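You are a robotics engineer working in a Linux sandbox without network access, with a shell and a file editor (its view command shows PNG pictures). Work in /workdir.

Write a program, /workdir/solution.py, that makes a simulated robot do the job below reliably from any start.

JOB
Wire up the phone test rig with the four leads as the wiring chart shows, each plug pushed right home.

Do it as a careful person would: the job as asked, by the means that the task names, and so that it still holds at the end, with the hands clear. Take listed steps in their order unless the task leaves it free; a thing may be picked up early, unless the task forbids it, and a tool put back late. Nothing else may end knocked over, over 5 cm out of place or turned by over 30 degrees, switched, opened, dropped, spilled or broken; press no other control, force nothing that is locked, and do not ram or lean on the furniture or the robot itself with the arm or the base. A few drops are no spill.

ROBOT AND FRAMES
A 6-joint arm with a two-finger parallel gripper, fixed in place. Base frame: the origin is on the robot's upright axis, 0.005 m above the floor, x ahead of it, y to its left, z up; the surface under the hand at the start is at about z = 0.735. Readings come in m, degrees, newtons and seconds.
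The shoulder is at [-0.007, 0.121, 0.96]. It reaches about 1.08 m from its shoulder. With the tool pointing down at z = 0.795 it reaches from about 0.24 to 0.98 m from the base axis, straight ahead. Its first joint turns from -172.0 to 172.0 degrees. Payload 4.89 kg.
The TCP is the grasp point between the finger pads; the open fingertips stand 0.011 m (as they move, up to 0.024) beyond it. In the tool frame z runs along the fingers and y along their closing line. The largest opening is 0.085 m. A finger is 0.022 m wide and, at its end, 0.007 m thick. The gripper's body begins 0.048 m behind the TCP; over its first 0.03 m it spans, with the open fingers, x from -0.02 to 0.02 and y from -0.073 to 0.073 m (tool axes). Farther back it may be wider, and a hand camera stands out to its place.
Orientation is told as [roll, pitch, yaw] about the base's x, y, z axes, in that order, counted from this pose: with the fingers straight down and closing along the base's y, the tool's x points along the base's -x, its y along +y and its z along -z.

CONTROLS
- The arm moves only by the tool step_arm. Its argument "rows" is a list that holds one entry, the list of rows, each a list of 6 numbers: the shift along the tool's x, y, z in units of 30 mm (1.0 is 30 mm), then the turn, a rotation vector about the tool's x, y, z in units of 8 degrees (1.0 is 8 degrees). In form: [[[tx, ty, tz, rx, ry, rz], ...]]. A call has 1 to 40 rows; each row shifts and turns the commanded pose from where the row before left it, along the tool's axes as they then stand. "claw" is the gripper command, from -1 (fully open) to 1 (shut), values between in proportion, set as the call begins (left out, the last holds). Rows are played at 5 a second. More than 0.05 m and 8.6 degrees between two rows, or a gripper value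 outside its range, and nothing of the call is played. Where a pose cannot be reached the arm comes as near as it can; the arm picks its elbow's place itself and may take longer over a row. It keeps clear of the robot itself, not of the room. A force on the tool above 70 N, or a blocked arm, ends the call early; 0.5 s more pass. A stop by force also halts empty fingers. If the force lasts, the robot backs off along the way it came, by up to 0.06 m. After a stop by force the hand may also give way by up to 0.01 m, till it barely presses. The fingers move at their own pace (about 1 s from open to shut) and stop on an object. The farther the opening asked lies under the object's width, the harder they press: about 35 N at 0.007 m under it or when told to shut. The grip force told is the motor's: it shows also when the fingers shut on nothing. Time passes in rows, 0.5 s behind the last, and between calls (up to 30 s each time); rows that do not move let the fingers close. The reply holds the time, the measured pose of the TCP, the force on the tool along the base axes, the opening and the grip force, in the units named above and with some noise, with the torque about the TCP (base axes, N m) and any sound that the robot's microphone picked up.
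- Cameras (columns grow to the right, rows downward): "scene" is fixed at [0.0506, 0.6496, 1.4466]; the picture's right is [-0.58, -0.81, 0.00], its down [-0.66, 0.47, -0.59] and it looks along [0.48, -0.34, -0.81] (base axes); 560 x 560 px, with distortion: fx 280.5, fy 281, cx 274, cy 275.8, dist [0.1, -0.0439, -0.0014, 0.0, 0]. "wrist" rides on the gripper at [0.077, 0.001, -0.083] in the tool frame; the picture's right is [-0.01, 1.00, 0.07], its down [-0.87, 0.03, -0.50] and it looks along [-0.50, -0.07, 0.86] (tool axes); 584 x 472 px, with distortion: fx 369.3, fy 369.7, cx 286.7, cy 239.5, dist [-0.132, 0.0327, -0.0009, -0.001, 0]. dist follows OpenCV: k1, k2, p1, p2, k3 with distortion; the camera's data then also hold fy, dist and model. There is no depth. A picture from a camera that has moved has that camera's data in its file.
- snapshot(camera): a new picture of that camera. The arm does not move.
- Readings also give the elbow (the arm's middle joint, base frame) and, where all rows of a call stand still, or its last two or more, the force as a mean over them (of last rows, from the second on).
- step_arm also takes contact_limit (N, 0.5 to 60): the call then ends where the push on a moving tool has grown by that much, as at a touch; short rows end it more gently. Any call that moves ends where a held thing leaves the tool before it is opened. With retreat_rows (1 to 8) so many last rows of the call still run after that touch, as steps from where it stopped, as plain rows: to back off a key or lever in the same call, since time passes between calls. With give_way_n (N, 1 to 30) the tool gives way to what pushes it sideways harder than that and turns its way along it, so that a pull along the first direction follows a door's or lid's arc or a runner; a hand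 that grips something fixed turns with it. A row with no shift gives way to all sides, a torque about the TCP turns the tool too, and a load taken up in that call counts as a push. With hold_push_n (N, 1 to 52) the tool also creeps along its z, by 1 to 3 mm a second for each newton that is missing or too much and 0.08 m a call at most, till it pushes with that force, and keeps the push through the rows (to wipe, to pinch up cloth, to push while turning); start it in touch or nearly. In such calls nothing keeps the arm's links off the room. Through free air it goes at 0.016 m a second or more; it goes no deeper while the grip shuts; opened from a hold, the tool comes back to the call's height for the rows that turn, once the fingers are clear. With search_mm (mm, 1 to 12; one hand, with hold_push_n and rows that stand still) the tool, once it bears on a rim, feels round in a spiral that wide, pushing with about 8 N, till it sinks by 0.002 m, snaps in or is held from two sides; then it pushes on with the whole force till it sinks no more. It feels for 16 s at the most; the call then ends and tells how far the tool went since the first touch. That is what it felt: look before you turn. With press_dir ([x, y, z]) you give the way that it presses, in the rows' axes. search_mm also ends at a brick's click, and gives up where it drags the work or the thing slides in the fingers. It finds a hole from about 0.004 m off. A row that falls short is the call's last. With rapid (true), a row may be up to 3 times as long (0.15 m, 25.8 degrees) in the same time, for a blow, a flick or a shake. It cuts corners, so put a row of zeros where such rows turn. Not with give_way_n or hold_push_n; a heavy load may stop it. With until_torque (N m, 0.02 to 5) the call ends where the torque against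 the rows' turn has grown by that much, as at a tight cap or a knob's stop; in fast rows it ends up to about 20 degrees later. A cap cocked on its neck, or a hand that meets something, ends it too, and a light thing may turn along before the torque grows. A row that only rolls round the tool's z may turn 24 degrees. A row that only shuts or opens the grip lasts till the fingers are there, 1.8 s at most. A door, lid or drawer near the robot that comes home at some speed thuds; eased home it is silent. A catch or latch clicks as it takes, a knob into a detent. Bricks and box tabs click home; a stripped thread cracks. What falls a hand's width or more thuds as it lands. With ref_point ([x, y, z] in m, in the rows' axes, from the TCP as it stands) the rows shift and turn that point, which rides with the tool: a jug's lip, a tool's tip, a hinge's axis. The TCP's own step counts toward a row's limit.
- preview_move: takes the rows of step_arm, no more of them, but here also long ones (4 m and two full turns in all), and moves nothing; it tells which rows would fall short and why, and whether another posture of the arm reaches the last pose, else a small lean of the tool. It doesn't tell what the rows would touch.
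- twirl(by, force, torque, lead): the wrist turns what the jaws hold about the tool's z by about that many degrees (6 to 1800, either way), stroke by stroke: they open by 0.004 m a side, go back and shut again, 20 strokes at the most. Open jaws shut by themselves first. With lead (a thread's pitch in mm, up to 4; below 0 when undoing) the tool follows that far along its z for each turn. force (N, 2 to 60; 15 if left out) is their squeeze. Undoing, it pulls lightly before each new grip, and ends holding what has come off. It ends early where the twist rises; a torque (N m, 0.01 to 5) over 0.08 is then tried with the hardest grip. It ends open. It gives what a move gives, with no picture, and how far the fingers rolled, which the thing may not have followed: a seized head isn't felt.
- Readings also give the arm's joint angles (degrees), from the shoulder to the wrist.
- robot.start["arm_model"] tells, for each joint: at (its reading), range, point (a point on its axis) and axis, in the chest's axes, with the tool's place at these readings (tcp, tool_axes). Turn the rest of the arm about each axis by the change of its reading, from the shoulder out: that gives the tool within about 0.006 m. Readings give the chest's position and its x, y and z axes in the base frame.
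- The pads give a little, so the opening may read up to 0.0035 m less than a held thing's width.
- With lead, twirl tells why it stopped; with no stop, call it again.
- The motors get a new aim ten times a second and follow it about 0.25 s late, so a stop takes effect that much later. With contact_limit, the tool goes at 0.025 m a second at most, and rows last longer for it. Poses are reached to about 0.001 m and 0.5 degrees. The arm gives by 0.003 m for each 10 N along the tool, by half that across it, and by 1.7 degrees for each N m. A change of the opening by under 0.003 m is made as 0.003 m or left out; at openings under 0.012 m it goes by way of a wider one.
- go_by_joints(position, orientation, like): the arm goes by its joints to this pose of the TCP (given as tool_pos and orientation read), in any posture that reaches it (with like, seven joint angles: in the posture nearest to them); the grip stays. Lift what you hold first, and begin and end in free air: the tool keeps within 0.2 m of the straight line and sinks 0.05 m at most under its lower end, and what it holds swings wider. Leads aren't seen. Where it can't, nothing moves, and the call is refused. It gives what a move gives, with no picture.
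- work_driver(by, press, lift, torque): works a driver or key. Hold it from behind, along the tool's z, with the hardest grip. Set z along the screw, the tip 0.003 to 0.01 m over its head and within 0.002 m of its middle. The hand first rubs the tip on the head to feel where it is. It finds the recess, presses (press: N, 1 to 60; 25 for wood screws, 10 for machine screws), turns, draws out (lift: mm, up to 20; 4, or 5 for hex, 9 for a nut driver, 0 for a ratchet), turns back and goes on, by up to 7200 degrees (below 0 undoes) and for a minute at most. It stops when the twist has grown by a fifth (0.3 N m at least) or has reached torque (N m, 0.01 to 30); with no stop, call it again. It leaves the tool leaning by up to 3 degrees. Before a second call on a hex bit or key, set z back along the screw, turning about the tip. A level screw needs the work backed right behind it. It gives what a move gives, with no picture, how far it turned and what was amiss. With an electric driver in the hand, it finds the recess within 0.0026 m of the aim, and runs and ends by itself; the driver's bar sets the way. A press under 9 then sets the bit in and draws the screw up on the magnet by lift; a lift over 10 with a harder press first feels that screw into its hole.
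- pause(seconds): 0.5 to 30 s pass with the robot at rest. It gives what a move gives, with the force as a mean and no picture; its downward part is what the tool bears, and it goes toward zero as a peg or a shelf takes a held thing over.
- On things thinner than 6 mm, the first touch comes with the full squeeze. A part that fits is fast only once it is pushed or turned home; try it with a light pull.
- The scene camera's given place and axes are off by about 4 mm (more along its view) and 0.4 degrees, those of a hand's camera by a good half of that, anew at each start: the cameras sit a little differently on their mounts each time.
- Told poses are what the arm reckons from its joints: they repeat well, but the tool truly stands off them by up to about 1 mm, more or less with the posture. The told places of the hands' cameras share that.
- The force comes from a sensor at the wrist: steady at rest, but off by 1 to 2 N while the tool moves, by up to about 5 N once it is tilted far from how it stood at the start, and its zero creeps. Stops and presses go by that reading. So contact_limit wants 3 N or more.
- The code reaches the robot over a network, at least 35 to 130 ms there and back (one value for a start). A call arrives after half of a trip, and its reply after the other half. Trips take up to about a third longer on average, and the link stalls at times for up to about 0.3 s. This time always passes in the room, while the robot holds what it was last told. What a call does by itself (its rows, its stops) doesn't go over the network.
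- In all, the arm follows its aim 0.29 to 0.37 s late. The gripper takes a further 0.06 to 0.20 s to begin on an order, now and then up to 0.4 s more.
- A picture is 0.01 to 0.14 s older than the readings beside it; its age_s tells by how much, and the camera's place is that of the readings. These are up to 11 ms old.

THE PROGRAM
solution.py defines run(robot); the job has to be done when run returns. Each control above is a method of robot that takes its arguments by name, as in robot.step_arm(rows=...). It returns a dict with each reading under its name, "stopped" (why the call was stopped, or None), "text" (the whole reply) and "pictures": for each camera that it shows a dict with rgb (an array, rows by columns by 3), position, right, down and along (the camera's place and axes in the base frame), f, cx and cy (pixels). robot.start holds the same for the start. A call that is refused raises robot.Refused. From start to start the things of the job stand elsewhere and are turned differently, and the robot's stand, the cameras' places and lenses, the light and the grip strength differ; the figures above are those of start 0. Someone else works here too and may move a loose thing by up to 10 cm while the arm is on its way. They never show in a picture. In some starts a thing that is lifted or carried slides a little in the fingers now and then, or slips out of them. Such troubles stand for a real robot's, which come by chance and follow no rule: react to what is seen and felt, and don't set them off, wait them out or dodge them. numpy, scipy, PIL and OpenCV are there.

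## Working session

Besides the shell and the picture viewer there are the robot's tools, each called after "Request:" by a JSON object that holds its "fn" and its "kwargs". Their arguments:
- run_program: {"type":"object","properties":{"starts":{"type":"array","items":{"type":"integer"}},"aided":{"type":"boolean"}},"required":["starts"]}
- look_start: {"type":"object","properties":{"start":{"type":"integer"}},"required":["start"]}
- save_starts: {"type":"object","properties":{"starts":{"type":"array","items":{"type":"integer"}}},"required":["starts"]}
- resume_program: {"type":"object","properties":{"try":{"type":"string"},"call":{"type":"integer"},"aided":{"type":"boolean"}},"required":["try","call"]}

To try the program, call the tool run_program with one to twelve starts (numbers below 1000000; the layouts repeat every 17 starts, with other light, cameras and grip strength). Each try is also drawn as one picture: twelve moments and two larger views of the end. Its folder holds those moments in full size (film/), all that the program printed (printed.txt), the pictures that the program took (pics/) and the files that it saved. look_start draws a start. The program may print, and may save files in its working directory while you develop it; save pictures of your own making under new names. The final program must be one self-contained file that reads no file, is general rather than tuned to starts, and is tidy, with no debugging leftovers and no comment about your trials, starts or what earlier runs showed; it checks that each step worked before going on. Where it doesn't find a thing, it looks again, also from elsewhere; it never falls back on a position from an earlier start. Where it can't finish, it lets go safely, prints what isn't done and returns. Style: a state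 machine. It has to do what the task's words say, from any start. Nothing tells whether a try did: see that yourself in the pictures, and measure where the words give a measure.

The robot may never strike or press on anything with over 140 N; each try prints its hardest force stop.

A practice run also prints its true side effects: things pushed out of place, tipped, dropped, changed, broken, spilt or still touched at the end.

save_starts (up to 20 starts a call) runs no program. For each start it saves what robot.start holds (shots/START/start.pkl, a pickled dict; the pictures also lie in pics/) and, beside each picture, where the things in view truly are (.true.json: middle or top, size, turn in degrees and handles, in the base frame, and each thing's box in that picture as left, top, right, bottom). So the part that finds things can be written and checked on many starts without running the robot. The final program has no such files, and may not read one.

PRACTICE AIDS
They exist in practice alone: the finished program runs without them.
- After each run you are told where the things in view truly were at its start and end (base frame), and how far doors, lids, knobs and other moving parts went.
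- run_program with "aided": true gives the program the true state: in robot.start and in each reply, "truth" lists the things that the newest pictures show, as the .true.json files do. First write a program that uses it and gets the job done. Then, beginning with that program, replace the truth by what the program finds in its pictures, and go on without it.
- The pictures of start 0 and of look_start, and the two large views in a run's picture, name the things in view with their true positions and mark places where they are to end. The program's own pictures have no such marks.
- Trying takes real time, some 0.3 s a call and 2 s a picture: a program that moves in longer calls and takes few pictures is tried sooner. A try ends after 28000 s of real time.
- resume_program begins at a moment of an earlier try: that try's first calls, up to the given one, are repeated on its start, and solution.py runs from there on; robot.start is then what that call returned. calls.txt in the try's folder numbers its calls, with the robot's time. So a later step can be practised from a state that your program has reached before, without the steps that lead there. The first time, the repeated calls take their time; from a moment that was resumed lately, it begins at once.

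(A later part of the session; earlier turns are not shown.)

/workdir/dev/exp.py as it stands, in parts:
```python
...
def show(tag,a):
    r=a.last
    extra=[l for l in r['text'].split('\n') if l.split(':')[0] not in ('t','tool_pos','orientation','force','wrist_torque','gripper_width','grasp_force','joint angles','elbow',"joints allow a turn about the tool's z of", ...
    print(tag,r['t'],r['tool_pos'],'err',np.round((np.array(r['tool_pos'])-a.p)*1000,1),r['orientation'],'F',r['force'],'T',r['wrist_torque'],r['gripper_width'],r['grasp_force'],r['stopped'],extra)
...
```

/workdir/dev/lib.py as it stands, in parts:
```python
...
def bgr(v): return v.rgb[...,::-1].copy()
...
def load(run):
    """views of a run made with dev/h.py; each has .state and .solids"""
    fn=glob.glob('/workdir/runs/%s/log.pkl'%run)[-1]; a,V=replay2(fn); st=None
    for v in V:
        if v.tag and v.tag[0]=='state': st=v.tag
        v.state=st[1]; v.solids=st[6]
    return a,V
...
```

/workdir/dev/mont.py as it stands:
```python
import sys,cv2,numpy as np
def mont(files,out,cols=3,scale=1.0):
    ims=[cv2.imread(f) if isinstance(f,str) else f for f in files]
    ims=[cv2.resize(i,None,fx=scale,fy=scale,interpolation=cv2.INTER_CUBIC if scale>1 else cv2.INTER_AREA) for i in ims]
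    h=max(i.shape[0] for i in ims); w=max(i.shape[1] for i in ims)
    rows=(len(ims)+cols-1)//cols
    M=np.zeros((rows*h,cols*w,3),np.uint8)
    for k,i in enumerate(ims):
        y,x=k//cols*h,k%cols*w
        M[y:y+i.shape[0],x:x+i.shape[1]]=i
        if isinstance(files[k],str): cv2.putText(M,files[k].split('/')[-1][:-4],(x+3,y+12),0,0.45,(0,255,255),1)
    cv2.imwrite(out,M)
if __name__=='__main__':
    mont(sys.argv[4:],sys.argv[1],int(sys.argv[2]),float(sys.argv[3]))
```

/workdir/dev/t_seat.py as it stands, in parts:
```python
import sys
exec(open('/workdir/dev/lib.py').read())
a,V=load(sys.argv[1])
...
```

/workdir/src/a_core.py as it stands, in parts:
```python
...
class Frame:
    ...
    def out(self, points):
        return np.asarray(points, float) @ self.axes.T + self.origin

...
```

```bash
cd /workdir; cut -c1-230 runs/014_start0/out.txt | grep -v -E "CHOOSE|ACCEPT|INSPECT" | grep -v -E "^    (black|white|green|orange)" | head -150
```

```text
0 t0 FIND_RIG
4 t5 FEEL_TABLE
   felt 1.4 [-0.5 -0.5  2.8]
9 t16 MEASURE_SOCKETS
   mount [-0.832  2.112 -1.855] sock z [39.923 40.015 39.942 40.014 40.059 39.856 40.116 39.997 39.972]
25 t33 READ_CHART
29 t40 SURVEY
   plan 2.0 black barrel (-0.177 0.021 0.006) h109 p-0 r0 s0.96 lean 14 open 24 gcost 0.0   
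   plan 2.3 black barrel (-0.177 0.021 0.006) h109 p-1 r0 s0.68 lean 14 open 22 gcost 0.3   err[ 0.4 -1.  -0.8 -0.6  4.4]
41 t83 TAKE_PLUG
   felt 0.1 [ 0.4 -0.3  2.9]
   gap 0.0118 grip 35.0 carry [-3.  -0.  -2.3]
48 t98 CARRY
   held [-3.9 -0.  -2.7] lean 15.4 ag 0.78 err[ 0.9 -0.6  0.1 -0.5  3.1]
51 t106 INSERT
   push barrel False off [-0.   0.2] d 6.8 | -3.4:0 0.1:0 1.7:1 1.8:3 3.4:4 3.8:5 4.6:9 5.6:10 6.4:15 6.8:18 6.8:0
   caught True [array([ 5. ,  0.1, -3.3]), array([-3.2, -1.7, -2.4]), array([-0.2, -0.6, -2.7])]
   push barrel True off [0.  0.3] d 9.6 | 6.7:1 6.7:11 6.7:17 6.9:20 9.6:18* 9.6:4
80 t153 SURVEY
   plan 16.0 black barrel (-0.142 -0.081 0.006) h158 p-0 r0 s0.92 lean 0 open 19 gcost 1.0  PINCH 0.043 0 
   plan 10.3 black barrel (-0.142 -0.081 0.006) h157 p-0 r0 s0.86 lean 0 open 17 gcost 1.3  PINCH 0.043 0 err[-0.2 -0.1 -0.7  6.7  1.5]
86 t164 SHIFT_PLUG
   felt 0.1 [-0.3 -0.9  2.7]
   gap 0.0155 grip 0.1 survey [-3.9 -0.  -2.7]
97 t186 SURVEY
   plan 2.9 black barrel (-0.055 -0.077 0.006) h147 p-0 r-0 s0.93 lean 14 open 24 gcost 0.0   
   plan 2.9 black barrel (-0.054 -0.078 0.006) h146 p-0 r0 s0.91 lean 14 open 24 gcost 0.0   err[-0.2 -0.1  0.4 -0.4 -0.4]
101 t195 TAKE_PLUG
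   felt 0.1 [ 0.2 -1.   2.8]
   gap 0.0118 grip 34.7 carry [-3.3 -0.  -2.3]
108 t207 CARRY
   held [-3.2 -0.  -2.3] lean 12.0 ag 0.91 err[ 0.9 -0.7  0.5  0.3  2. ]
111 t212 INSERT
   push barrel True off [-0.1  0.4] d 9.6 | -3.8:0 -0.3:0 0.8:2 2.3:2 3.7:4 4.3:5 5.2:7 5.8:9 8.3:7 9.3:7* 9.6:10 9.6:17 9.6:20 9.6:1
134 t248 SURVEY
   plan 3.5 white slim (0.623 0.130 0.005) h100 p-2 r4 s0.77 lean 26 open 26 gcost 0.8   
   plan 3.9 orange wide (-0.117 0.061 0.006) h69 p0 r-1 s0.93 lean 14 open 30 gcost 0.0 HANG  
   plan 3.9 orange wide (-0.118 0.060 0.006) h70 p-0 r-1 s0.92 lean 14 open 30 gcost 0.0 HANG  err[ 0.4 -0.2  0.1  0.4 -0.4]
148 t296 TAKE_PLUG
   felt 0.1 [0.2 0.1 2.7]
   gap 0.0181 grip 34.4 carry_hanging [-2.8 -0.  -2.2]
155 t311 CARRY_HANGING
   STOPPED carry_hanging out of reach, approached as far as the arm can [ 0.199 -0.103  0.491] 0.0181
157 t321 RECOVER
157 t321 PUT_DOWN
   felt 0.2 [ 0.6 -0.5  2.8]
164 t343 SURVEY
   plan 0.7 orange wide (0.199 -0.068 0.006) h89 p-1 r1 s0.79 lean 14 open 30 gcost 0.0   
   plan 0.7 orange wide (0.199 -0.068 0.006) h89 p-0 r-1 s0.94 lean 14 open 30 gcost 0.0   err[-0.3 -0.2  0.1 -0.6  1.8]
176 t379 TAKE_PLUG
   felt 0.0 [ 0.7 -0.6  2.9]
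   gap 0.0181 grip 35.1 carry [-2.6 -0.  -2.5]
183 t392 CARRY
   held [-3.1 -0.  -2.7] lean 15.4 ag 0.94 err[ 0.4 -0.1 -0.  -0.   0.3]
186 t396 INSERT
   push wide True off [ 0.1 -0.5] d 9.4 | -2.6:0 0.2:1 1.0:1 2.3:3 3.7:5 4.2:7 5.6:9 7.0:6 8.6:6* 9.4:9 9.4:14 9.4:18 9.4:1
208 t430 SURVEY
   plan 2.1 orange slim (0.285 -0.051 0.005) h49 p-0 r-2 s0.96 lean 14 open 26 gcost 0.0   
   plan 2.1 orange slim (0.285 -0.050 0.005) h49 p-0 r0 s0.95 lean 14 open 26 gcost 0.0   err[ 0.   0.2  0.   0.3 -0.4]
212 t437 TAKE_PLUG
   felt 0.4 [ 0.6 -0.1  2.7]
   gap 0.0141 grip 34.8 carry [-2.8 -0.  -0.9]
219 t450 CARRY
   held [-3.  -0.  -1.1] lean 14.2 ag 0.92 err[ 0.7 -1.2  0.3  0.2 -0. ]
222 t455 INSERT
   push slim True off [ 0.  -0.1] d 6.8 | -2.8:1 0.1:2 0.6:3 1.4:6 2.0:8 3.6:11 3.6:14 6.0:11* 6.0:13 6.8:16 6.8:20 6.8:1
243 t487 SURVEY
   plan 3.5 white slim (0.623 0.131 0.004) h99 p-1 r-1 s0.77 lean 26 open 26 gcost 0.8   
   plan 4.5 green jack (0.559 0.146 0.005) h64 p-0 r-0 s0.81 lean 14 open 22 gcost 0.0 HANG  
   plan 3.8 white slim (0.624 0.130 0.004) h102 p-0 r0 s0.92 lean 26 open 24 gcost 1.1   err[-1.7 -1.7 -0.4 -0.  -0. ]
251 t506 TAKE_PLUG
   felt 0.5 [0.7 0.  3.1]
   gap 0.0141 grip 34.6 carry [-2.6  0.   1.2]
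258 t521 CARRY
   held [-2.6 -0.   1.1] lean 25.4 ag 0.81 err[-0.3 -0.8 -0.1 -0.5  0.5]
262 t532 INSERT
   push slim True off [0.1 0.1] d 6.5 | -3.0:1 -0.3:2 0.9:4 1.4:6 1.6:10 2.5:11 3.6:13 5.2:10* 6.4:13 6.4:16 6.4:23 6.5:1
283 t563 SURVEY
   plan 11.5 white wide (0.519 -0.006 0.005) h-2 p-1 r-1 s0.81 lean 10 open 20 gcost 2.5  PINCH 0.038 180 
   plan 11.4 white wide (0.517 -0.005 0.006) h-4 p-0 r-2 s0.92 lean 10 open 20 gcost 2.4  PINCH 0.033 180 err[-0.3  0.  -1.   0.5  0.7]
287 t572 SHIFT_PLUG
   felt 14.2 [-0.1 -0.2  3.4]
   gap 0.0155 grip 0.0 survey [-2.6 -0.   1.1]
294 t588 SURVEY
   plan 12.5 white wide (0.519 -0.006 0.005) h-3 p-1 r-2 s0.84 lean 10 open 20 gcost 2.5  PINCH 0.038 180 
   plan 12.4 white wide (0.517 -0.005 0.006) h-4 p-0 r-2 s0.91 lean 10 open 20 gcost 2.4  PINCH 0.033 180 err[-0.3  0.2 -0.9  0.5  0.6]
298 t599 SHIFT_PLUG
   felt 14.2 [ 0.3 -0.4  2.9]
   gap 0.0163 grip 0.0 survey [-2.6 -0.   1.1]
305 t614 SURVEY
   plan 13.5 white wide (0.519 -0.005 0.005) h-2 p-1 r-2 s0.83 lean 10 open 20 gcost 2.5  PINCH 0.038 180 
   plan 13.4 white wide (0.517 -0.005 0.006) h-4 p-0 r-2 s0.91 lean 10 open 20 gcost 2.4  PINCH 0.033 180 err[-0.5  0.  -0.9  0.5  0.6]
309 t624 SHIFT_PLUG
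   felt 14.5 [0.1 0.1 3. ]
   gap 0.0163 grip 0.1 survey [-2.6 -0.   1.1]
316 t641 SURVEY
   plan 14.5 white wide (0.519 -0.005 0.005) h-3 p-1 r-1 s0.80 lean 10 open 20 gcost 2.5  PINCH 0.038 180 
   plan 14.4 white wide (0.517 -0.005 0.006) h-4 p-0 r-1 s0.92 lean 10 open 20 gcost 2.4  PINCH 0.033 180 err[-0.4  0.3 -0.9  0.7  0.8]
320 t651 SHIFT_PLUG
   felt 14.1 [ 0.2 -0.4  3.2]
   gap 0.0163 grip 0.1 survey [-2.6 -0.   1.1]
327 t667 SURVEY
   plan 15.5 white wide (0.519 -0.005 0.005) h-3 p-1 r-1 s0.82 lean 10 open 20 gcost 2.5  PINCH 0.038 180 
   plan 15.4 white wide (0.517 -0.005 0.006) h-4 p-0 r-2 s0.92 lean 10 open 20 gcost 2.4  PINCH 0.033 180 err[-0.4  0.2 -0.8  0.3  0.8]
331 t677 SHIFT_PLUG
   felt 14.3 [-0.2 -0.2  2.7]
   gap 0.0163 grip 0.0 survey [-2.6 -0.   1.1]
338 t692 SURVEY
   plan 10.4 green jack (0.551 0.132 0.005) h61 p-0 r0 s0.80 lean 14 open 22 gcost 0.0 HANG  
   plan 10.4 green jack (0.552 0.132 0.005) h61 p0 r0 s0.91 lean 14 open 22 gcost 0.0 HANG  err[ 0.6 -0.4 -0.1  0.3  0.2]
344 t706 TAKE_PLUG
   felt 0.5 [1.1 0.  2.4]
   gap 0.01 grip 34.6 carry_hanging [-2.9 -0.  -0.2]
351 t719 CARRY_HANGING
356 t742 CARRY
   held [-3.2 -0.  -0.3] lean 11.4 ag 0.97 err[ 0.7 -0.9 -0.3  0.4  2.1]
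359 t746 INSERT
   push jack False off [ 0.2 -0.1] d 10.6 | -3.1:1 0.0:0 1.0:0 2.2:0 3.8:2 4.2:3 5.1:5 5.8:7 8.5:5 8.7:9 9.3:12 9.4:16 9.9:18 10.5:20 10.6:1
   caught True [array([ 5.6,  3.6, -4. ]), array([-1.9,  2.2, -2.8]), array([ 0.5,  2.8, -2.6])]
   push jack True off [ 0.1 -0.6] d 16.0 | 10.6:-3 10.5:6 10.6:12 10.5:15 10.6:21 10.6:24 11.6:26 16.0:18* 16.0:1
395 t803 SURVEY
   plan 1.0 green jack (0.311 -0.106 0.005) h105 p-0 r0 s0.94 lean 14 open 22 gcost 0.0   
   plan 1.0 green jack (0.311 -0.106 0.005) h105 p-0 r0 s0.88 lean 14 open 22 gcost 0.0   err[ 0.1 -0.6  0.  -0.5 -0.4]
399 t810 TAKE_PLUG
   felt 0.1 [ 0.8 -0.3  2.8]
   gap 0.01 grip 34.3 carry [-2.7 -0.  -0.8]
406 t822 CARRY
   held [-2.9 -0.  -0.9] lean 12.3 ag 0.96 err[-0.  -1.   0.4 -0.7  1.1]
409 t826 INSERT
   push jack True off [0.2 0.3] d 14.4 | -3.2:0 0.1:0 1.4:1 3.1:1 3.6:2 4.9:4 6.8:3 7.7:4 8.7:6 9.7:9 10.0:10 12.1:8 13.8:8* 14.3:11 14.3:15 14.3:20 14.4:1
435 t866 SURVEY
   plan 16.2 white wide (0.498 -0.086 0.005) h-36 p-0 r-0 s0.81 lean 0 open 20 gcost 2.2  PINCH 0.033 180 
   plan 16.2 white wide (0.498 -0.085 0.006) h-36 p-0 r-3 s0.92 lean 0 open 20 gcost 2.2  PINCH 0.033 180 err[ 0.   1.  -0.1  0.1 -0. ]
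439 t876 SHIFT_PLUG
   felt 0.4 [ 0.2 -0.4  2.3]
   gap 0.0159 grip 0.2 survey [-2.9 -0.  -0.9]
450 t907 SURVEY
   plan 8.5 white wide (0.543 -0.035 0.008) h114 p-0 r7 s0.64 lean 14 open 30 gcost 0.0   
   plan 15.7 white wide (0.543 -0.036 0.006) h114 p-0 r8 s0.75 lean 0 open 20 gcost 0.7  PINCH 0.033 0 err[  -1.3   -0.3   -3.3 -179.6   -0.3]
462 t941 SHIFT_PLUG
   felt 0.5 [ 0.3 -0.3  2.4]
   gap 0.0155 grip 0.1 survey [-2.9 -0.  -0.9]
473 t966 SURVEY
483 t988 SURVEY
493 t1010 SURVEY
493 t1010 CHECK_ALL
   seat SUPPLY OUT -0.3
   seat HUB IN 1.4
   seat HUB FAST 0.3
   seat METER IN 0.2
```

```bash
cd /workdir && cat > dev/show.py <<'EOF'
# show.py run out cols scale calls...   (a-b ranges)
import sys
exec(open('/workdir/dev/lib.py').read())
a,V=load(sys.argv[1]); ims=[]
for c in sys.argv[5:]:
    lo,hi=(map(int,c.split('-')) if '-' in c else (int(c),int(c)))
    for v in V:
        if lo<=v.call<=hi:
            im=bgr(v); cv2.putText(im,'%d %s'%(v.call,v.state),(3,24),0,0.9,(0,255,255),2); ims.append(im)
mont(ims,'/workdir/v/%s.png'%sys.argv[2],int(sys.argv[3]),float(sys.argv[4])); print(len(ims))
EOF
cat > dev/o.sh <<'EOF'
#!/bin/bash
# compact log: o.sh run [from-line-regex]
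cut -c1-${W:-170} /workdir/runs/$1/out.txt | grep -v -E "CHOOSE|ACCEPT|INSPECT" | grep -v -E "^    (black|white|green|orange)" | awk '/^   plan/{p=$0;next}{if(p!=""){print p;p=""}print}'
EOF
chmod +x dev/o.sh; python3 dev/show.py 014_start0 a 4 0.7 284-290 436-442 451-464; dev/o.sh 014_start1 | W=150 cut -c1-150 | head -120
```

```text
10
0 t0 FIND_RIG
4 t5 FEEL_TABLE
   felt -5.9 [-0.1  0.   3.4]
9 t19 MEASURE_SOCKETS
   mount [1.114 1.45  5.032] sock z [40.07  40.106 39.874 39.85  40.141 40.22  40.    40.    39.876]
25 t36 READ_CHART
29 t43 SURVEY
   plan 0.7 orange slim (0.007 -0.057 0.004) h77 p-0 r6 s0.94 lean 14 open 26 gcost 0.0   err[-0.8  0.1 -0.4  0.3 -0.3]
39 t78 TAKE_PLUG
   felt 0.1 [ 0.6 -0.2  3.2]
   gap 0.0141 grip 81.7 carry [-3.2  0.  -0.4]
46 t94 CARRY
   held [-3.5 -0.  -0.7] lean 14.6 ag 0.94 err[-0.  -0.4 -0.2  0.3 -0.5]
49 t100 INSERT
   push slim True off [-0.1 -0.9] d 6.8 | -2.5:1 -0.2:2 0.8:5 1.2:7 1.8:10 2.7:11 3.5:13 6.7:9* 6.8:12 6.8:18 6.8:2
69 t132 SURVEY
   plan 1.2 orange wide (0.052 -0.118 0.005) h149 p-0 r0 s0.95 lean 14 open 30 gcost 0.0   err[-0.1  0.  -1.  -0.4 -0.4]
73 t140 TAKE_PLUG
   felt -0.2 [-0.  -0.6  3.8]
   gap 0.018 grip 81.5 carry [-2.9 -0.  -2.2]
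80 t152 CARRY
   held [-3.1  0.  -2.4] lean 14.7 ag 0.94 err[ 0.2  0.2 -0.7 -0.6 -0.9]
83 t158 INSERT
   push wide True off [ 0.2 -0.5] d 9.2 | -2.9:1 0.0:1 1.3:3 2.1:5 2.7:7 3.6:8 4.0:10 4.6:14 7.9:12* 9.1:10 9.3:13 9.3:20 9.2:2
105 t193 SURVEY
   plan 2.9 black barrel (-0.162 0.176 0.006) h84 p-1 r-0 s0.75 lean 14 open 23 gcost 0.1   err[ 0.2  0.4 -0.1  0.2 -0.6]
117 t229 TAKE_PLUG
   felt 0.1 [ 0.8 -0.2  3.3]
   gap 0.012 grip 81.5 carry [-3.1  0.  -2.5]
124 t245 CARRY
   held [-2.8  0.  -2.5] lean 12.4 ag 0.93 err[ 1.  -0.2 -0.3  0.5  1.8]
127 t255 INSERT
   push barrel True off [-0.4  0.2] d 10.2 | -2.5:1 0.6:1 1.3:2 2.5:4 3.4:6 4.5:7 5.1:9 5.5:11 6.0:13 9.0:9* 10.2:10 10.2:16 10.2:21 10.2:1
150 t293 SURVEY
   plan 2.0 black barrel (-0.080 -0.089 0.006) h179 p-0 r-0 s0.86 lean 14 open 24 gcost 0.0   err[-0.3 -0.6 -0.3  0.2 -0.3]
154 t302 TAKE_PLUG
   felt 0.1 [ 0.4 -0.7  3. ]
   gap 0.0117 grip 81.4 carry [-2.6 -0.  -2.4]
161 t314 CARRY
   held [-2.3  0.  -2.3] lean 12.7 ag 0.81 err[ 0.1  0.2  0.3 -0.3  1.1]
164 t321 INSERT
   push barrel True off [-0.2  0.5] d 9.8 | -3.0:1 -0.1:1 1.1:2 2.1:3 3.0:5 4.3:7 4.9:9 5.4:12 6.0:14 8.5:10* 9.8:11 9.8:14 9.7:20 9.8:-2
187 t359 SURVEY
   plan 2.0 white wide (0.536 0.076 0.005) h127 p-2 r1 s0.93 lean 14 open 30 gcost 0.0   err[ 0.   0.  -0.1 -0.3 -1.6]
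193 t373 TAKE_PLUG
   felt -0.4 [ 0.6 -0.7  3.3]
   gap 0.018 grip 81.9 carry [-3.1  0.  -2.2]
200 t386 CARRY
   held [-2.9  0.  -2.2] lean 14.0 ag 0.82 err[ 0.1  0.3 -0.3 -0.5 -0.5]
203 t396 INSERT
   push wide True off [-0.3 -1. ] d 9.4 | -3.2:1 0.1:1 0.8:3 2.1:5 2.6:8 3.0:11 4.1:11 5.0:14 5.4:17 9.1:9* 9.4:14 9.3:18 9.3:24 9.4:1
226 t433 SURVEY
   plan 10.4 white slim (0.533 -0.051 0.005) h20 p-1 r-7 s0.88 lean 0 open 20 gcost 1.4  PINCH 0.068 0 err[-1.1 -0.8 -3.5  1.7  2.4]
230 t442 SHIFT_PLUG
   felt 1.3 [0.4 0.  2.4]
   gap 0.0159 grip 0.0 survey [-2.9  0.  -2.2]
241 t467 SURVEY
   plan 2.5 white slim (0.396 -0.082 0.004) h43 p-1 r4 s0.92 lean 14 open 26 gcost 0.0   err[-1.  -0.5 -0.6  0.1  1.1]
245 t475 TAKE_PLUG
   felt -0.2 [ 0.3 -0.2  3.1]
   gap 0.0141 grip 81.7 carry [-2.7  0.  -1.1]
252 t488 CARRY
   held [-3.1  0.  -1.3] lean 15.6 ag 0.89 err[-0.   0.3  0.   0.5 -0.1]
255 t493 INSERT
   push slim True off [-0.1 -0.3] d 6.5 | -3.1:1 -0.3:2 0.8:4 1.3:6 2.2:8 2.6:10 3.6:12 6.5:9* 6.5:14 6.5:17 6.4:23 6.5:2
276 t527 SURVEY
   plan 9.4 green jack (0.540 -0.003 0.005) h72 p-0 r-0 s0.80 lean 0 open 20 gcost 1.4  PINCH 0.068 0 err[-0.1 -0.4  0.2  0.2 -0.5]
290 t562 SHIFT_PLUG
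   felt -0.2 [ 0.5 -0.1  3.3]
   gap 0.0156 grip 0.0 survey [-3.1  0.  -1.3]
301 t587 SURVEY
   plan 2.5 green jack (0.544 -0.043 0.005) h84 p-0 r-0 s0.93 lean 14 open 22 gcost 0.0   err[-1.1 -0.4 -0.  -0.2 -0. ]
307 t600 TAKE_PLUG
   felt -0.5 [1.  0.6 2.5]
   gap 0.0099 grip 81.3 carry [-3.1 -0.  -1.9]
314 t612 CARRY
   held [-2.8 -0.  -1.8] lean 13.3 ag 0.96 err[-0.7  0.4  0.2 -0.6  0.2]
317 t620 INSERT
   push jack True off [0. 0.] d 13.4 | -3.1:1 -0.6:1 1.0:2 2.9:2 3.7:3 5.2:3 6.8:4 7.7:5 8.2:7 9.5:9 10.8:8 12.9:7* 13.5:9 13.5:14 13.4:17 13.3:23 13.
343 t663 SURVEY
   plan 3.2 green jack (0.541 -0.084 0.005) h42 p-0 r-0 s0.94 lean 14 open 22 gcost 0.0   err[-0.5 -0.3 -0.   0.5 -0.1]
347 t672 TAKE_PLUG
   felt -0.2 [0.5 0.6 2.8]
   gap 0.0096 grip 81.9 carry [-2.9 -0.  -1.8]
354 t685 CARRY
   held [-2.7 -0.  -1.8] lean 13.1 ag 0.97 err[-0.1  0.2 -0.   0.6  0.3]
357 t691 INSERT
   push jack True off [0.2 0.3] d 13.3 | -3.1:1 -0.4:1 1.2:2 2.6:3 3.6:4 5.9:4 6.7:5 7.5:6 8.5:9 8.9:11 9.6:13 12.8:9* 13.4:13 13.3:18 13.3:21 13.3:2
382 t731 SURVEY
382 t731 CHECK_ALL
   seat SUPPLY OUT -0.8
   seat HUB IN -0.6
   seat HUB FAST -0.1
   seat METER IN -0.2
   seat METER OUT -0.3
   seat PHONE CHARGE 0.4
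   seat PHONE EAR -0.5
   seat SPEAKER AUX -0.3
398 t751 CLEAR_HAND
```

View /workdir/v/a.png

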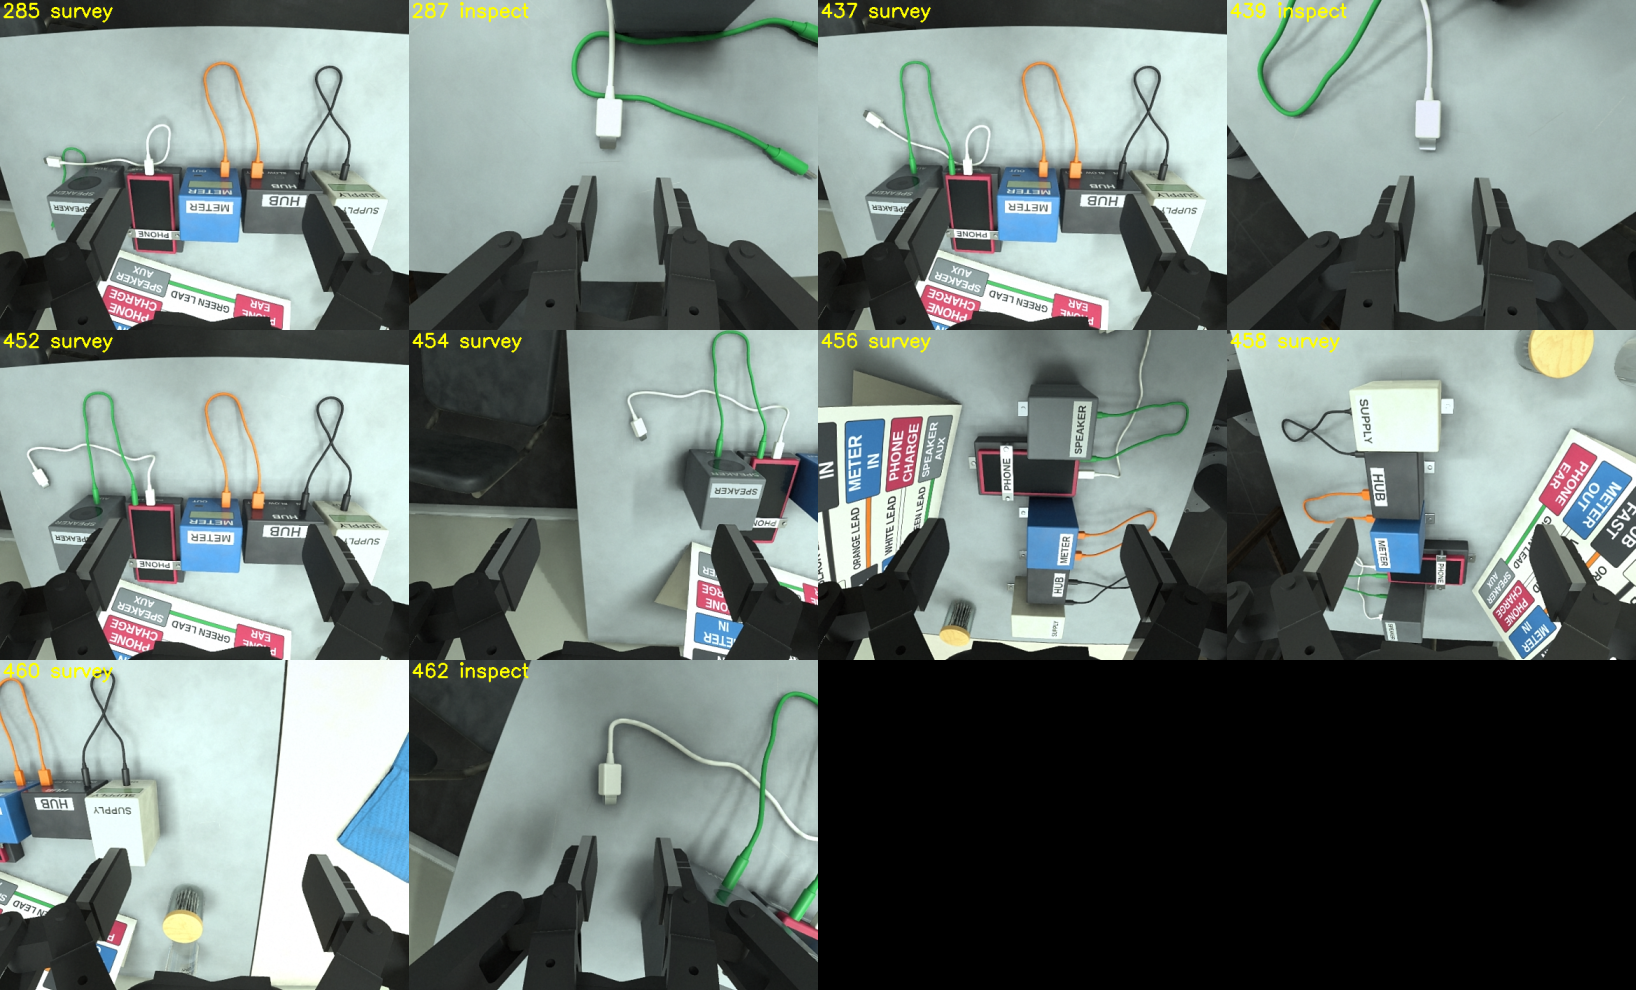

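View /workdir/runs/014_start0/film.png

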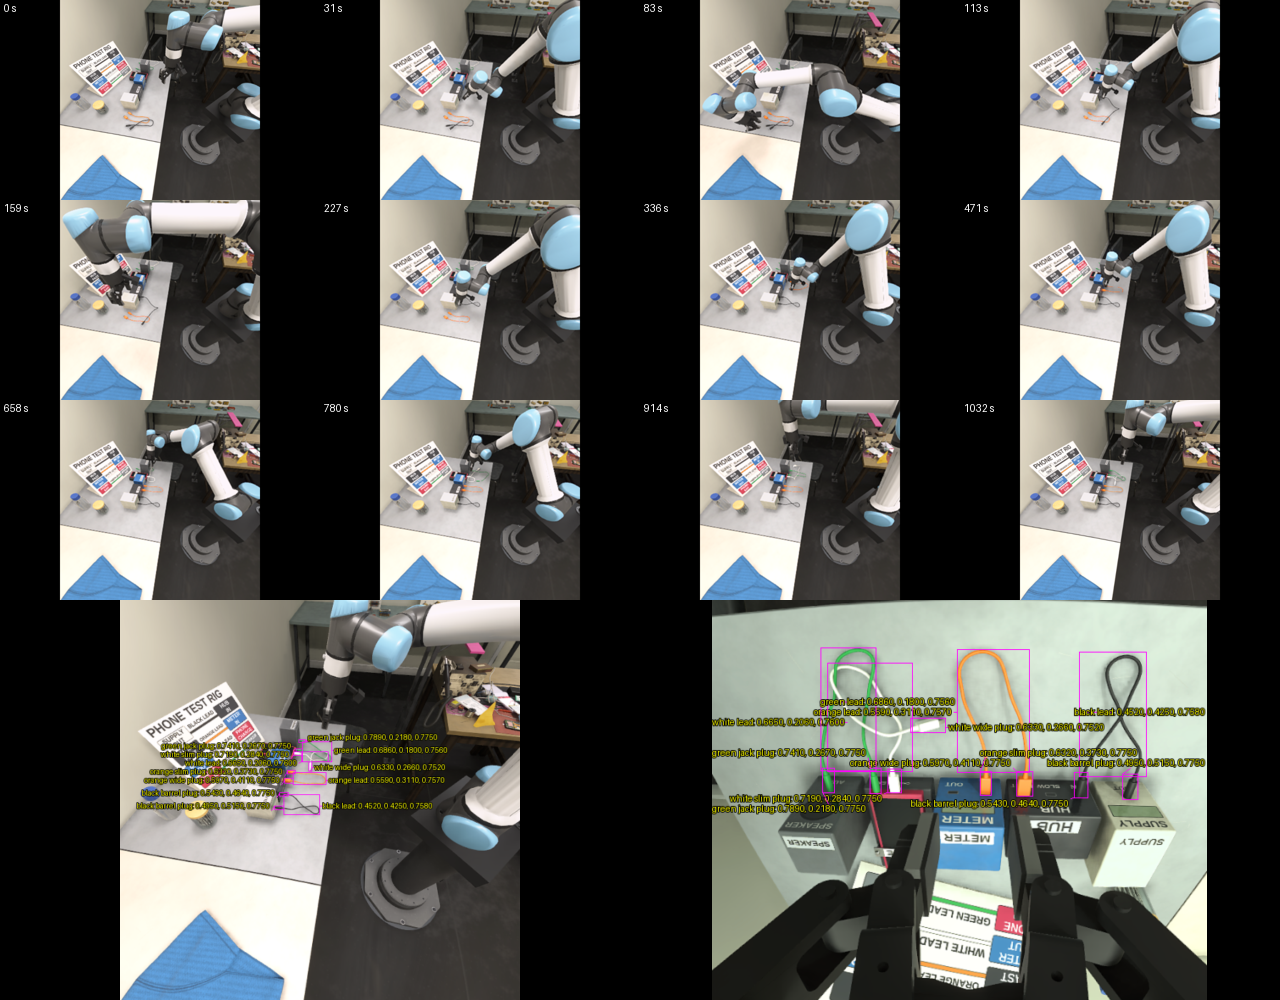

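```bash
cd /workdir && dev/o.sh 014_start2 | cut -c1-140 | grep -v "SURVEY\|INSERT\|CARRY$" | head -130
```

```text
0 t0 FIND_RIG
4 t4 FEEL_TABLE
   felt 1.5 [ 0.1 -0.6  3. ]
9 t16 MEASURE_SOCKETS
   mount [-1.505  1.798  0.353] sock z [39.905 39.884 40.008 40.125 39.963 39.814 40.085 40.128 39.932]
25 t32 READ_CHART
   plan 8.7 black barrel (-0.161 0.126 0.006) h78 p-1 r0 s0.70 lean 0 open 20 gcost 0.7  PINCH 0.033 0 err[ 0.7 -0.1 -0.2  0.  -0.8]
43 t92 SHIFT_PLUG
   felt -0.1 [ 0.3 -0.5  2.7]
   gap 0.016 grip 0.0 survey None
   plan 10.1 white wide (0.568 0.048 0.005) h127 p-0 r-1 s0.90 lean 0 open 20 gcost 2.1  PINCH 0.103 0 err[-1.  -1.5 -0.8  0.  -0. ]
66 t166 SHIFT_PLUG
   felt -0.1 [-0.1 -0.1  2.7]
   gap 0.016 grip 0.1 survey None
   plan 1.5 white wide (0.371 -0.062 0.005) h84 p-0 r-1 s0.93 lean 14 open 30 gcost 0.0   err[-1.  -1.2 -0.8 -0.1 -0.1]
89 t242 TAKE_PLUG
   felt 0.2 [-0.3 -0.   3.3]
   gap 0.0179 grip 28.8 carry [-2.6 -0.  -2.6]
   held [-2.2 -0.  -2.5] lean 13.1 ag 0.78 err[-0.3 -1.2 -0.8 -0.2  0.8]
   push wide True off [-0.6 -0.1] d 7.5 | -2.6:0 -0.8:2 0.2:4 1.0:7 2.4:9 3.0:11 3.6:13 6.7:11* 6.6:13 7.5:14 7.5:16 7.5:20 7.5:-2
   plan 2.8 white slim (0.441 -0.079 0.004) h29 p-0 r1 s0.92 lean 14 open 26 gcost 0.0   err[-0.6 -0.3 -0.9 -0.6 -0.1]
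125 t301 TAKE_PLUG
   felt 0.2 [0.3 0.  3. ]
   gap 0.0141 grip 28.9 carry [-2.5  0.  -1. ]
   held [-1.9 -0.  -1. ] lean 9.4 ag 0.76 err[-1.3 -0.6 -0.2 -0.2  4.6]
   push slim False off [-0.2  0.3] d -0.8 | -2.9:0 -1.3:5 -1.3:10 -1.3:16 -1.2:20 -0.8:0
   caught False [array([ 2.4, -0.5,  0.5]), array([ 0.1, -0.3,  0.2]), array([ 2.3, -1.5,  0. ])]
   held [-3.1 -0.  -0.8] lean 9.1 ag 0.69 err[-0.4 -0.7 -0.9  0.2  1.2]
   push slim True off [-0.6 -0. ] d 6.2 | -3.1:0 -0.1:2 0.5:4 0.5:8 1.0:11 2.6:13 4.3:12 4.6:14 6.3:14* 6.2:19 6.2:1
   plan 4.5 black barrel (0.666 -0.149 0.006) h76 p-0 r0 s0.47 lean 14 open 24 gcost 0.0 HANG  
   plan 9.3 green jack (0.534 0.103 0.005) h104 p0 r-0 s0.91 lean 0 open 20 gcost 1.3  PINCH 0.063 0 err[ 0.  -0.1 -0.5 -0.1  0.2]
198 t452 SHIFT_PLUG
   felt 0.2 [ 0.3 -0.1  2.9]
   gap 0.0163 grip 0.0 survey [-3.1 -0.  -0.8]
   plan 9.9 green jack (0.511 -0.060 0.005) h86 p-0 r0 s0.81 lean 0 open 20 gcost 0.9  PINCH 0.043 0 err[-0.2 -0.4 -0.4 -0.4 -0.2]
223 t520 SHIFT_PLUG
   felt 0.5 [0.4 0.3 2.8]
   gap 0.0163 grip 0.1 survey [-3.1 -0.  -0.8]
   plan 5.5 black barrel (0.661 -0.160 0.006) h90 p-0 r0 s0.46 lean 14 open 24 gcost 0.0 HANG  
   plan 10.4 orange wide (0.024 0.170 0.005) h115 p0 r-0 s0.96 lean 10 open 20 gcost 2.4  PINCH 0.033 180 err[-0.3 -0.2 -0.8 -0.6  0.1]
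262 t630 SHIFT_PLUG
   felt 0.1 [ 0.3 -0.1  3.1]
   STOPPED shift_plug stopped in row 8: the held thing left the tool; the commanded pose is now the measured one [0.036 0.139 0.088] 0.0
269 t650 RECOVER
   plan 6.4 black barrel (0.660 -0.175 0.005) h-90 p-0 r0 s0.50 lean 14 open 24 gcost 0.0 HANG  
   plan 10.8 green jack (0.440 -0.061 0.005) h88 p-0 r-0 s0.85 lean 0 open 20 gcost 0.8  PINCH 0.038 0 err[ 0.3 -0.5 -0.3 -0.8 -0.2]
298 t746 SHIFT_PLUG
   felt 0.2 [-0.1 -0.4  2.9]
   gap 0.0163 grip 0.1 survey [-3.1 -0.  -0.8]
   plan 7.4 black barrel (0.660 -0.163 0.006) h89 p-0 r0 s0.46 lean 14 open 24 gcost 0.0 HANG  
   plan 11.5 orange slim (0.086 0.159 0.004) h83 p-0 r0 s0.96 lean 10 open 20 gcost 2.5  PINCH 0.038 180 err[-0.8 -0.6 -0.8 -0.1 -0. ]
335 t859 SHIFT_PLUG
   felt 4.2 [0.7 0.2 3.2]
   gap 0.016 grip 0.0 survey [-3.1 -0.  -0.8]
   plan 8.5 black barrel (0.664 -0.157 0.006) h76 p-0 r0 s0.46 lean 14 open 24 gcost 0.0 HANG  
   plan 12.5 orange slim (0.086 0.159 0.004) h83 p-0 r0 s0.95 lean 10 open 20 gcost 2.5  PINCH 0.038 180 err[-0.8 -0.6 -0.9 -0.4 -0. ]
368 t966 SHIFT_PLUG
   felt 0.1 [ 0.2 -0.3  3.3]
   gap 0.016 grip 0.1 survey [-3.1 -0.  -0.8]
   plan 5.4 orange slim (0.070 -0.063 0.005) h117 p-0 r0 s0.95 lean 14 open 26 gcost 0.0 HANG  err[ -0.4  -0.8  -0.4 179.6  -0.2]
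392 t1044 TAKE_PLUG
   felt -0.2 [0.1 0.1 3.5]
   gap 0.0141 grip 28.7 carry_hanging [-3.2  0.  -0.7]
399 t1056 CARRY_HANGING
   held [-3.  -0.  -0.7] lean 14.9 ag 0.92 err[ -0.2  -0.2  -0.1 179.8  -0.2]
   push slim True off [-0.2 -0.2] d 5.9 | -2.5:0 -0.4:2 -0.0:4 0.0:9 1.4:11 2.1:13 4.9:11* 5.8:11 5.8:14 5.9:18 5.9:0
   plan 12.7 orange wide (0.131 -0.177 0.006) h-132 p2 r-0 s0.94 lean 0 open 20 gcost 0.7  PINCH 0.033 0 err[-2.  -0.4 -0.2 -0.4  1.7]
431 t1123 SHIFT_PLUG
   felt 0.2 [0.  0.2 2.8]
   gap 0.0156 grip 0.0 survey [-3.  -0.  -0.7]
   plan 5.0 orange wide (0.147 -0.061 0.006) h89 p1 r-1 s0.94 lean 14 open 30 gcost 0.0   err[   0.3   -1.8   -2.3 -179.8    9.1]
446 t1153 TAKE_PLUG
   felt -0.0 [-0.1 -0.2  3. ]
   gap 0.0179 grip 29.1 carry [-2.5 -0.  -2.8]
   held [-3.2 -0.  -3.2] lean 22.0 ag 0.91 err[  1.5  -0.8  -1.2 180.    0.7]
   push wide True off [-0.6 -0.8] d 10.5 | -2.6:0 0.3:0 1.5:1 2.6:3 3.6:6 4.1:8 5.1:11 5.8:12 8.4:12 8.4:13 10.5:13* 10.6:17 10.5:21 10.5:2
   plan 9.4 black barrel (0.660 -0.162 0.005) h90 p-0 r0 s0.55 lean 14 open 24 gcost 0.0 HANG  
   plan 11.7 green jack (0.502 -0.060 0.005) h87 p-0 r0 s0.79 lean 0 open 20 gcost 0.7  PINCH 0.033 0 err[ 0.5 -0.8 -0.5  0.2 -0.2]
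505 t1277 SHIFT_PLUG
   felt 0.2 [0.5 0.4 3.3]
   gap 0.0163 grip 0.1 survey [-3.2 -0.  -3.2]
   plan 10.4 black barrel (0.660 -0.162 0.006) h89 p-0 r0 s0.45 lean 14 open 24 gcost 0.0 HANG  
   plan 12.8 green jack (0.560 -0.059 0.005) h90 p-1 r0 s0.84 lean 0 open 20 gcost 0.8  PINCH 0.038 0 err[-0.3 -1.2 -0.3 -0.  -0.5]
544 t1377 SHIFT_PLUG
   felt 0.3 [0.3 0.1 3.3]
   gap 0.0163 grip 0.1 survey [-3.2 -0.  -3.2]
   plan 13.8 green jack (0.466 -0.058 0.005) h110 p-0 r-0 s0.84 lean 0 open 20 gcost 0.8  PINCH 0.038 0 err[ 0.1 -1.8 -1.4 -1.9  3.7]
569 t1440 SHIFT_PLUG
   felt 0.2 [ 0.3 -0.3  3. ]
   gap 0.0163 grip 0.0 survey [-3.2 -0.  -3.2]
   plan 14.9 green jack (0.400 -0.064 0.005) h88 p-0 r0 s0.85 lean 0 open 20 gcost 0.9  PINCH 0.043 0 err[  0.6  -1.3  -0.3 179.7  -0.2]
592 t1498 SHIFT_PLUG
   felt -0.0 [0.3 0.2 3.3]
   gap 0.0163 grip 0.1 survey [-3.2 -0.  -3.2]
   plan 11.4 black barrel (0.660 -0.160 0.006) h89 p-0 r0 s0.46 lean 14 open 24 gcost 0.0 HANG  
   plan 7.5 green jack (0.503 -0.197 0.007) h-79 p2 r-0 s0.51 lean 14 open 22 gcost 0.0   
   plan 16.8 green jack (0.476 -0.060 0.005) h91 p-1 r-0 s0.89 lean 0 open 20 gcost 0.8  PINCH 0.038 0 err[   0.1    0.5   -1.3 -179.7    1.
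643 t1640 SHIFT_PLUG
   felt 0.1 [0.7 0.1 3.3]
   gap 0.0163 grip 0.1 survey [-3.2 -0.  -3.2]
   plan 17.7 green jack (0.416 -0.059 0.005) h94 p-0 r-0 s0.88 lean 0 open 20 gcost 0.7  PINCH 0.033 0 err[  0.6  -1.5  -1.2 180.    2.7]
666 t1697 SHIFT_PLUG
   felt 0.2 [ 0.2 -0.1  3.6]
   gap 0.016 grip 0.0 survey [-3.2 -0.  -3.2]
   plan 17.7 black barrel (0.660 -0.159 0.006) h89 p-0 r0 s0.48 lean 0 open 20 gcost 0.7  PINCH 0.033 0 
   plan 18.8 green jack (0.351 -0.059 0.005) h95 p-1 r0 s0.92 lean 0 open 20 gcost 0.8  PINCH 0.038 0 err[  -0.1   -0.5   -1.4 -179.6    1.3
703 t1791 SHIFT_PLUG
   felt 0.3 [ 0.4 -0.1  3.3]
   gap 0.0156 grip 0.0 survey [-3.2 -0.  -3.2]
   plan 13.4 black barrel (0.660 -0.162 0.006) h89 p-0 r0 s0.49 lean 14 open 24 gcost 0.0 HANG  
   plan 19.8 green jack (0.449 -0.060 0.005) h98 p-0 r-0 s0.88 lean 0 open 20 gcost 0.8  PINCH 0.038 0 err[  0.3  -1.5  -1.2 179.6   2.7]
740 t1889 SHIFT_PLUG
   felt 0.2 [ 0.4 -0.7  3.3]
   gap 0.0163 grip 0.1 survey [-3.2 -0.  -3.2]
   plan 19.7 black barrel (0.660 -0.158 0.006) h89 p-0 r0 s0.47 lean 0 open 20 gcost 0.7  PINCH 0.033 0 
765 t1940 CHECK_ALL
   seat HUB FAST 0.2
   seat METER IN 0.2
   seat METER OUT 1.1
   seat PHONE CHARGE 0.7
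773 t1952 CLEAR_HAND
Not done: the black lead isn't home in SUPPLY OUT.
Not done: the black lead isn't home in HUB IN.
Not done: the green lead isn't home in PHONE EAR.
Not done: the green lead isn't home in SPEAKER AUX.
```

```bash
cd /workdir && python3 dev/show.py 014_start2 a 4 0.7 30-43 53-56 195-198 207-210 221-223 296-298 503-505; sed -n '/^29 t/,/^66 t/p' runs/014_start2/out.txt | cut -c1-130
```

```text
16
29 t38 SURVEY
    black barrel (-0.158 0.128 0.006) h78 p1 r-0 s0.89
    black barrel (-0.133 0.143 0.005) h87 p1 r0 s0.86
    orange slim (0.077 0.159 0.004) h88 p-0 r-7 s0.67
    orange wide (0.025 0.171 0.005) h115 p1 r-4 s0.66
    white wide (0.570 0.048 0.006) h125 p0 r-6 s0.80
    white slim (0.597 0.100 0.005) h129 p-0 r2 s0.75
    green jack (0.510 0.107 0.004) h130 p-1 r0 s0.87
    green jack (0.536 0.103 0.005) h109 p0 r0 s0.77
39 t68 CHOOSE
   plan 8.7 black barrel (-0.158 0.128 0.006) h78 p1 r-0 s0.89 lean 0 open 20 gcost 0.7  PINCH 0.033 0 
39 t68 INSPECT
41 t86 CHOOSE
   plan 2.9 black barrel (-0.133 0.143 0.005) h87 p1 r0 s0.86 lean 14 open 21 gcost 0.4   
41 t86 INSPECT
43 t92 CHOOSE
   plan 8.7 black barrel (-0.161 0.126 0.006) h78 p-1 r0 s0.70 lean 0 open 20 gcost 0.7  PINCH 0.033 0 err[ 0.7 -0.1 -0.2  0.  -0.
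43 t92 SHIFT_PLUG
   felt -0.1 [ 0.3 -0.5  2.7]
   gap 0.016 grip 0.0 survey None
54 t121 SURVEY
    orange wide (0.025 0.171 0.005) h115 p1 r-6 s0.69
    orange slim (0.077 0.159 0.004) h88 p0 r-8 s0.67
    white wide (0.570 0.048 0.006) h124 p0 r-7 s0.81
    white slim (0.596 0.101 0.004) h128 p-0 r2 s0.76
    green jack (0.510 0.107 0.004) h130 p-1 r0 s0.86
    green jack (0.536 0.103 0.005) h109 p-0 r-0 s0.79
64 t152 CHOOSE
   plan 10.1 white wide (0.570 0.048 0.006) h124 p0 r-7 s0.81 lean 0 open 20 gcost 2.1  PINCH 0.103 0 
64 t152 INSPECT
66 t166 CHOOSE
```

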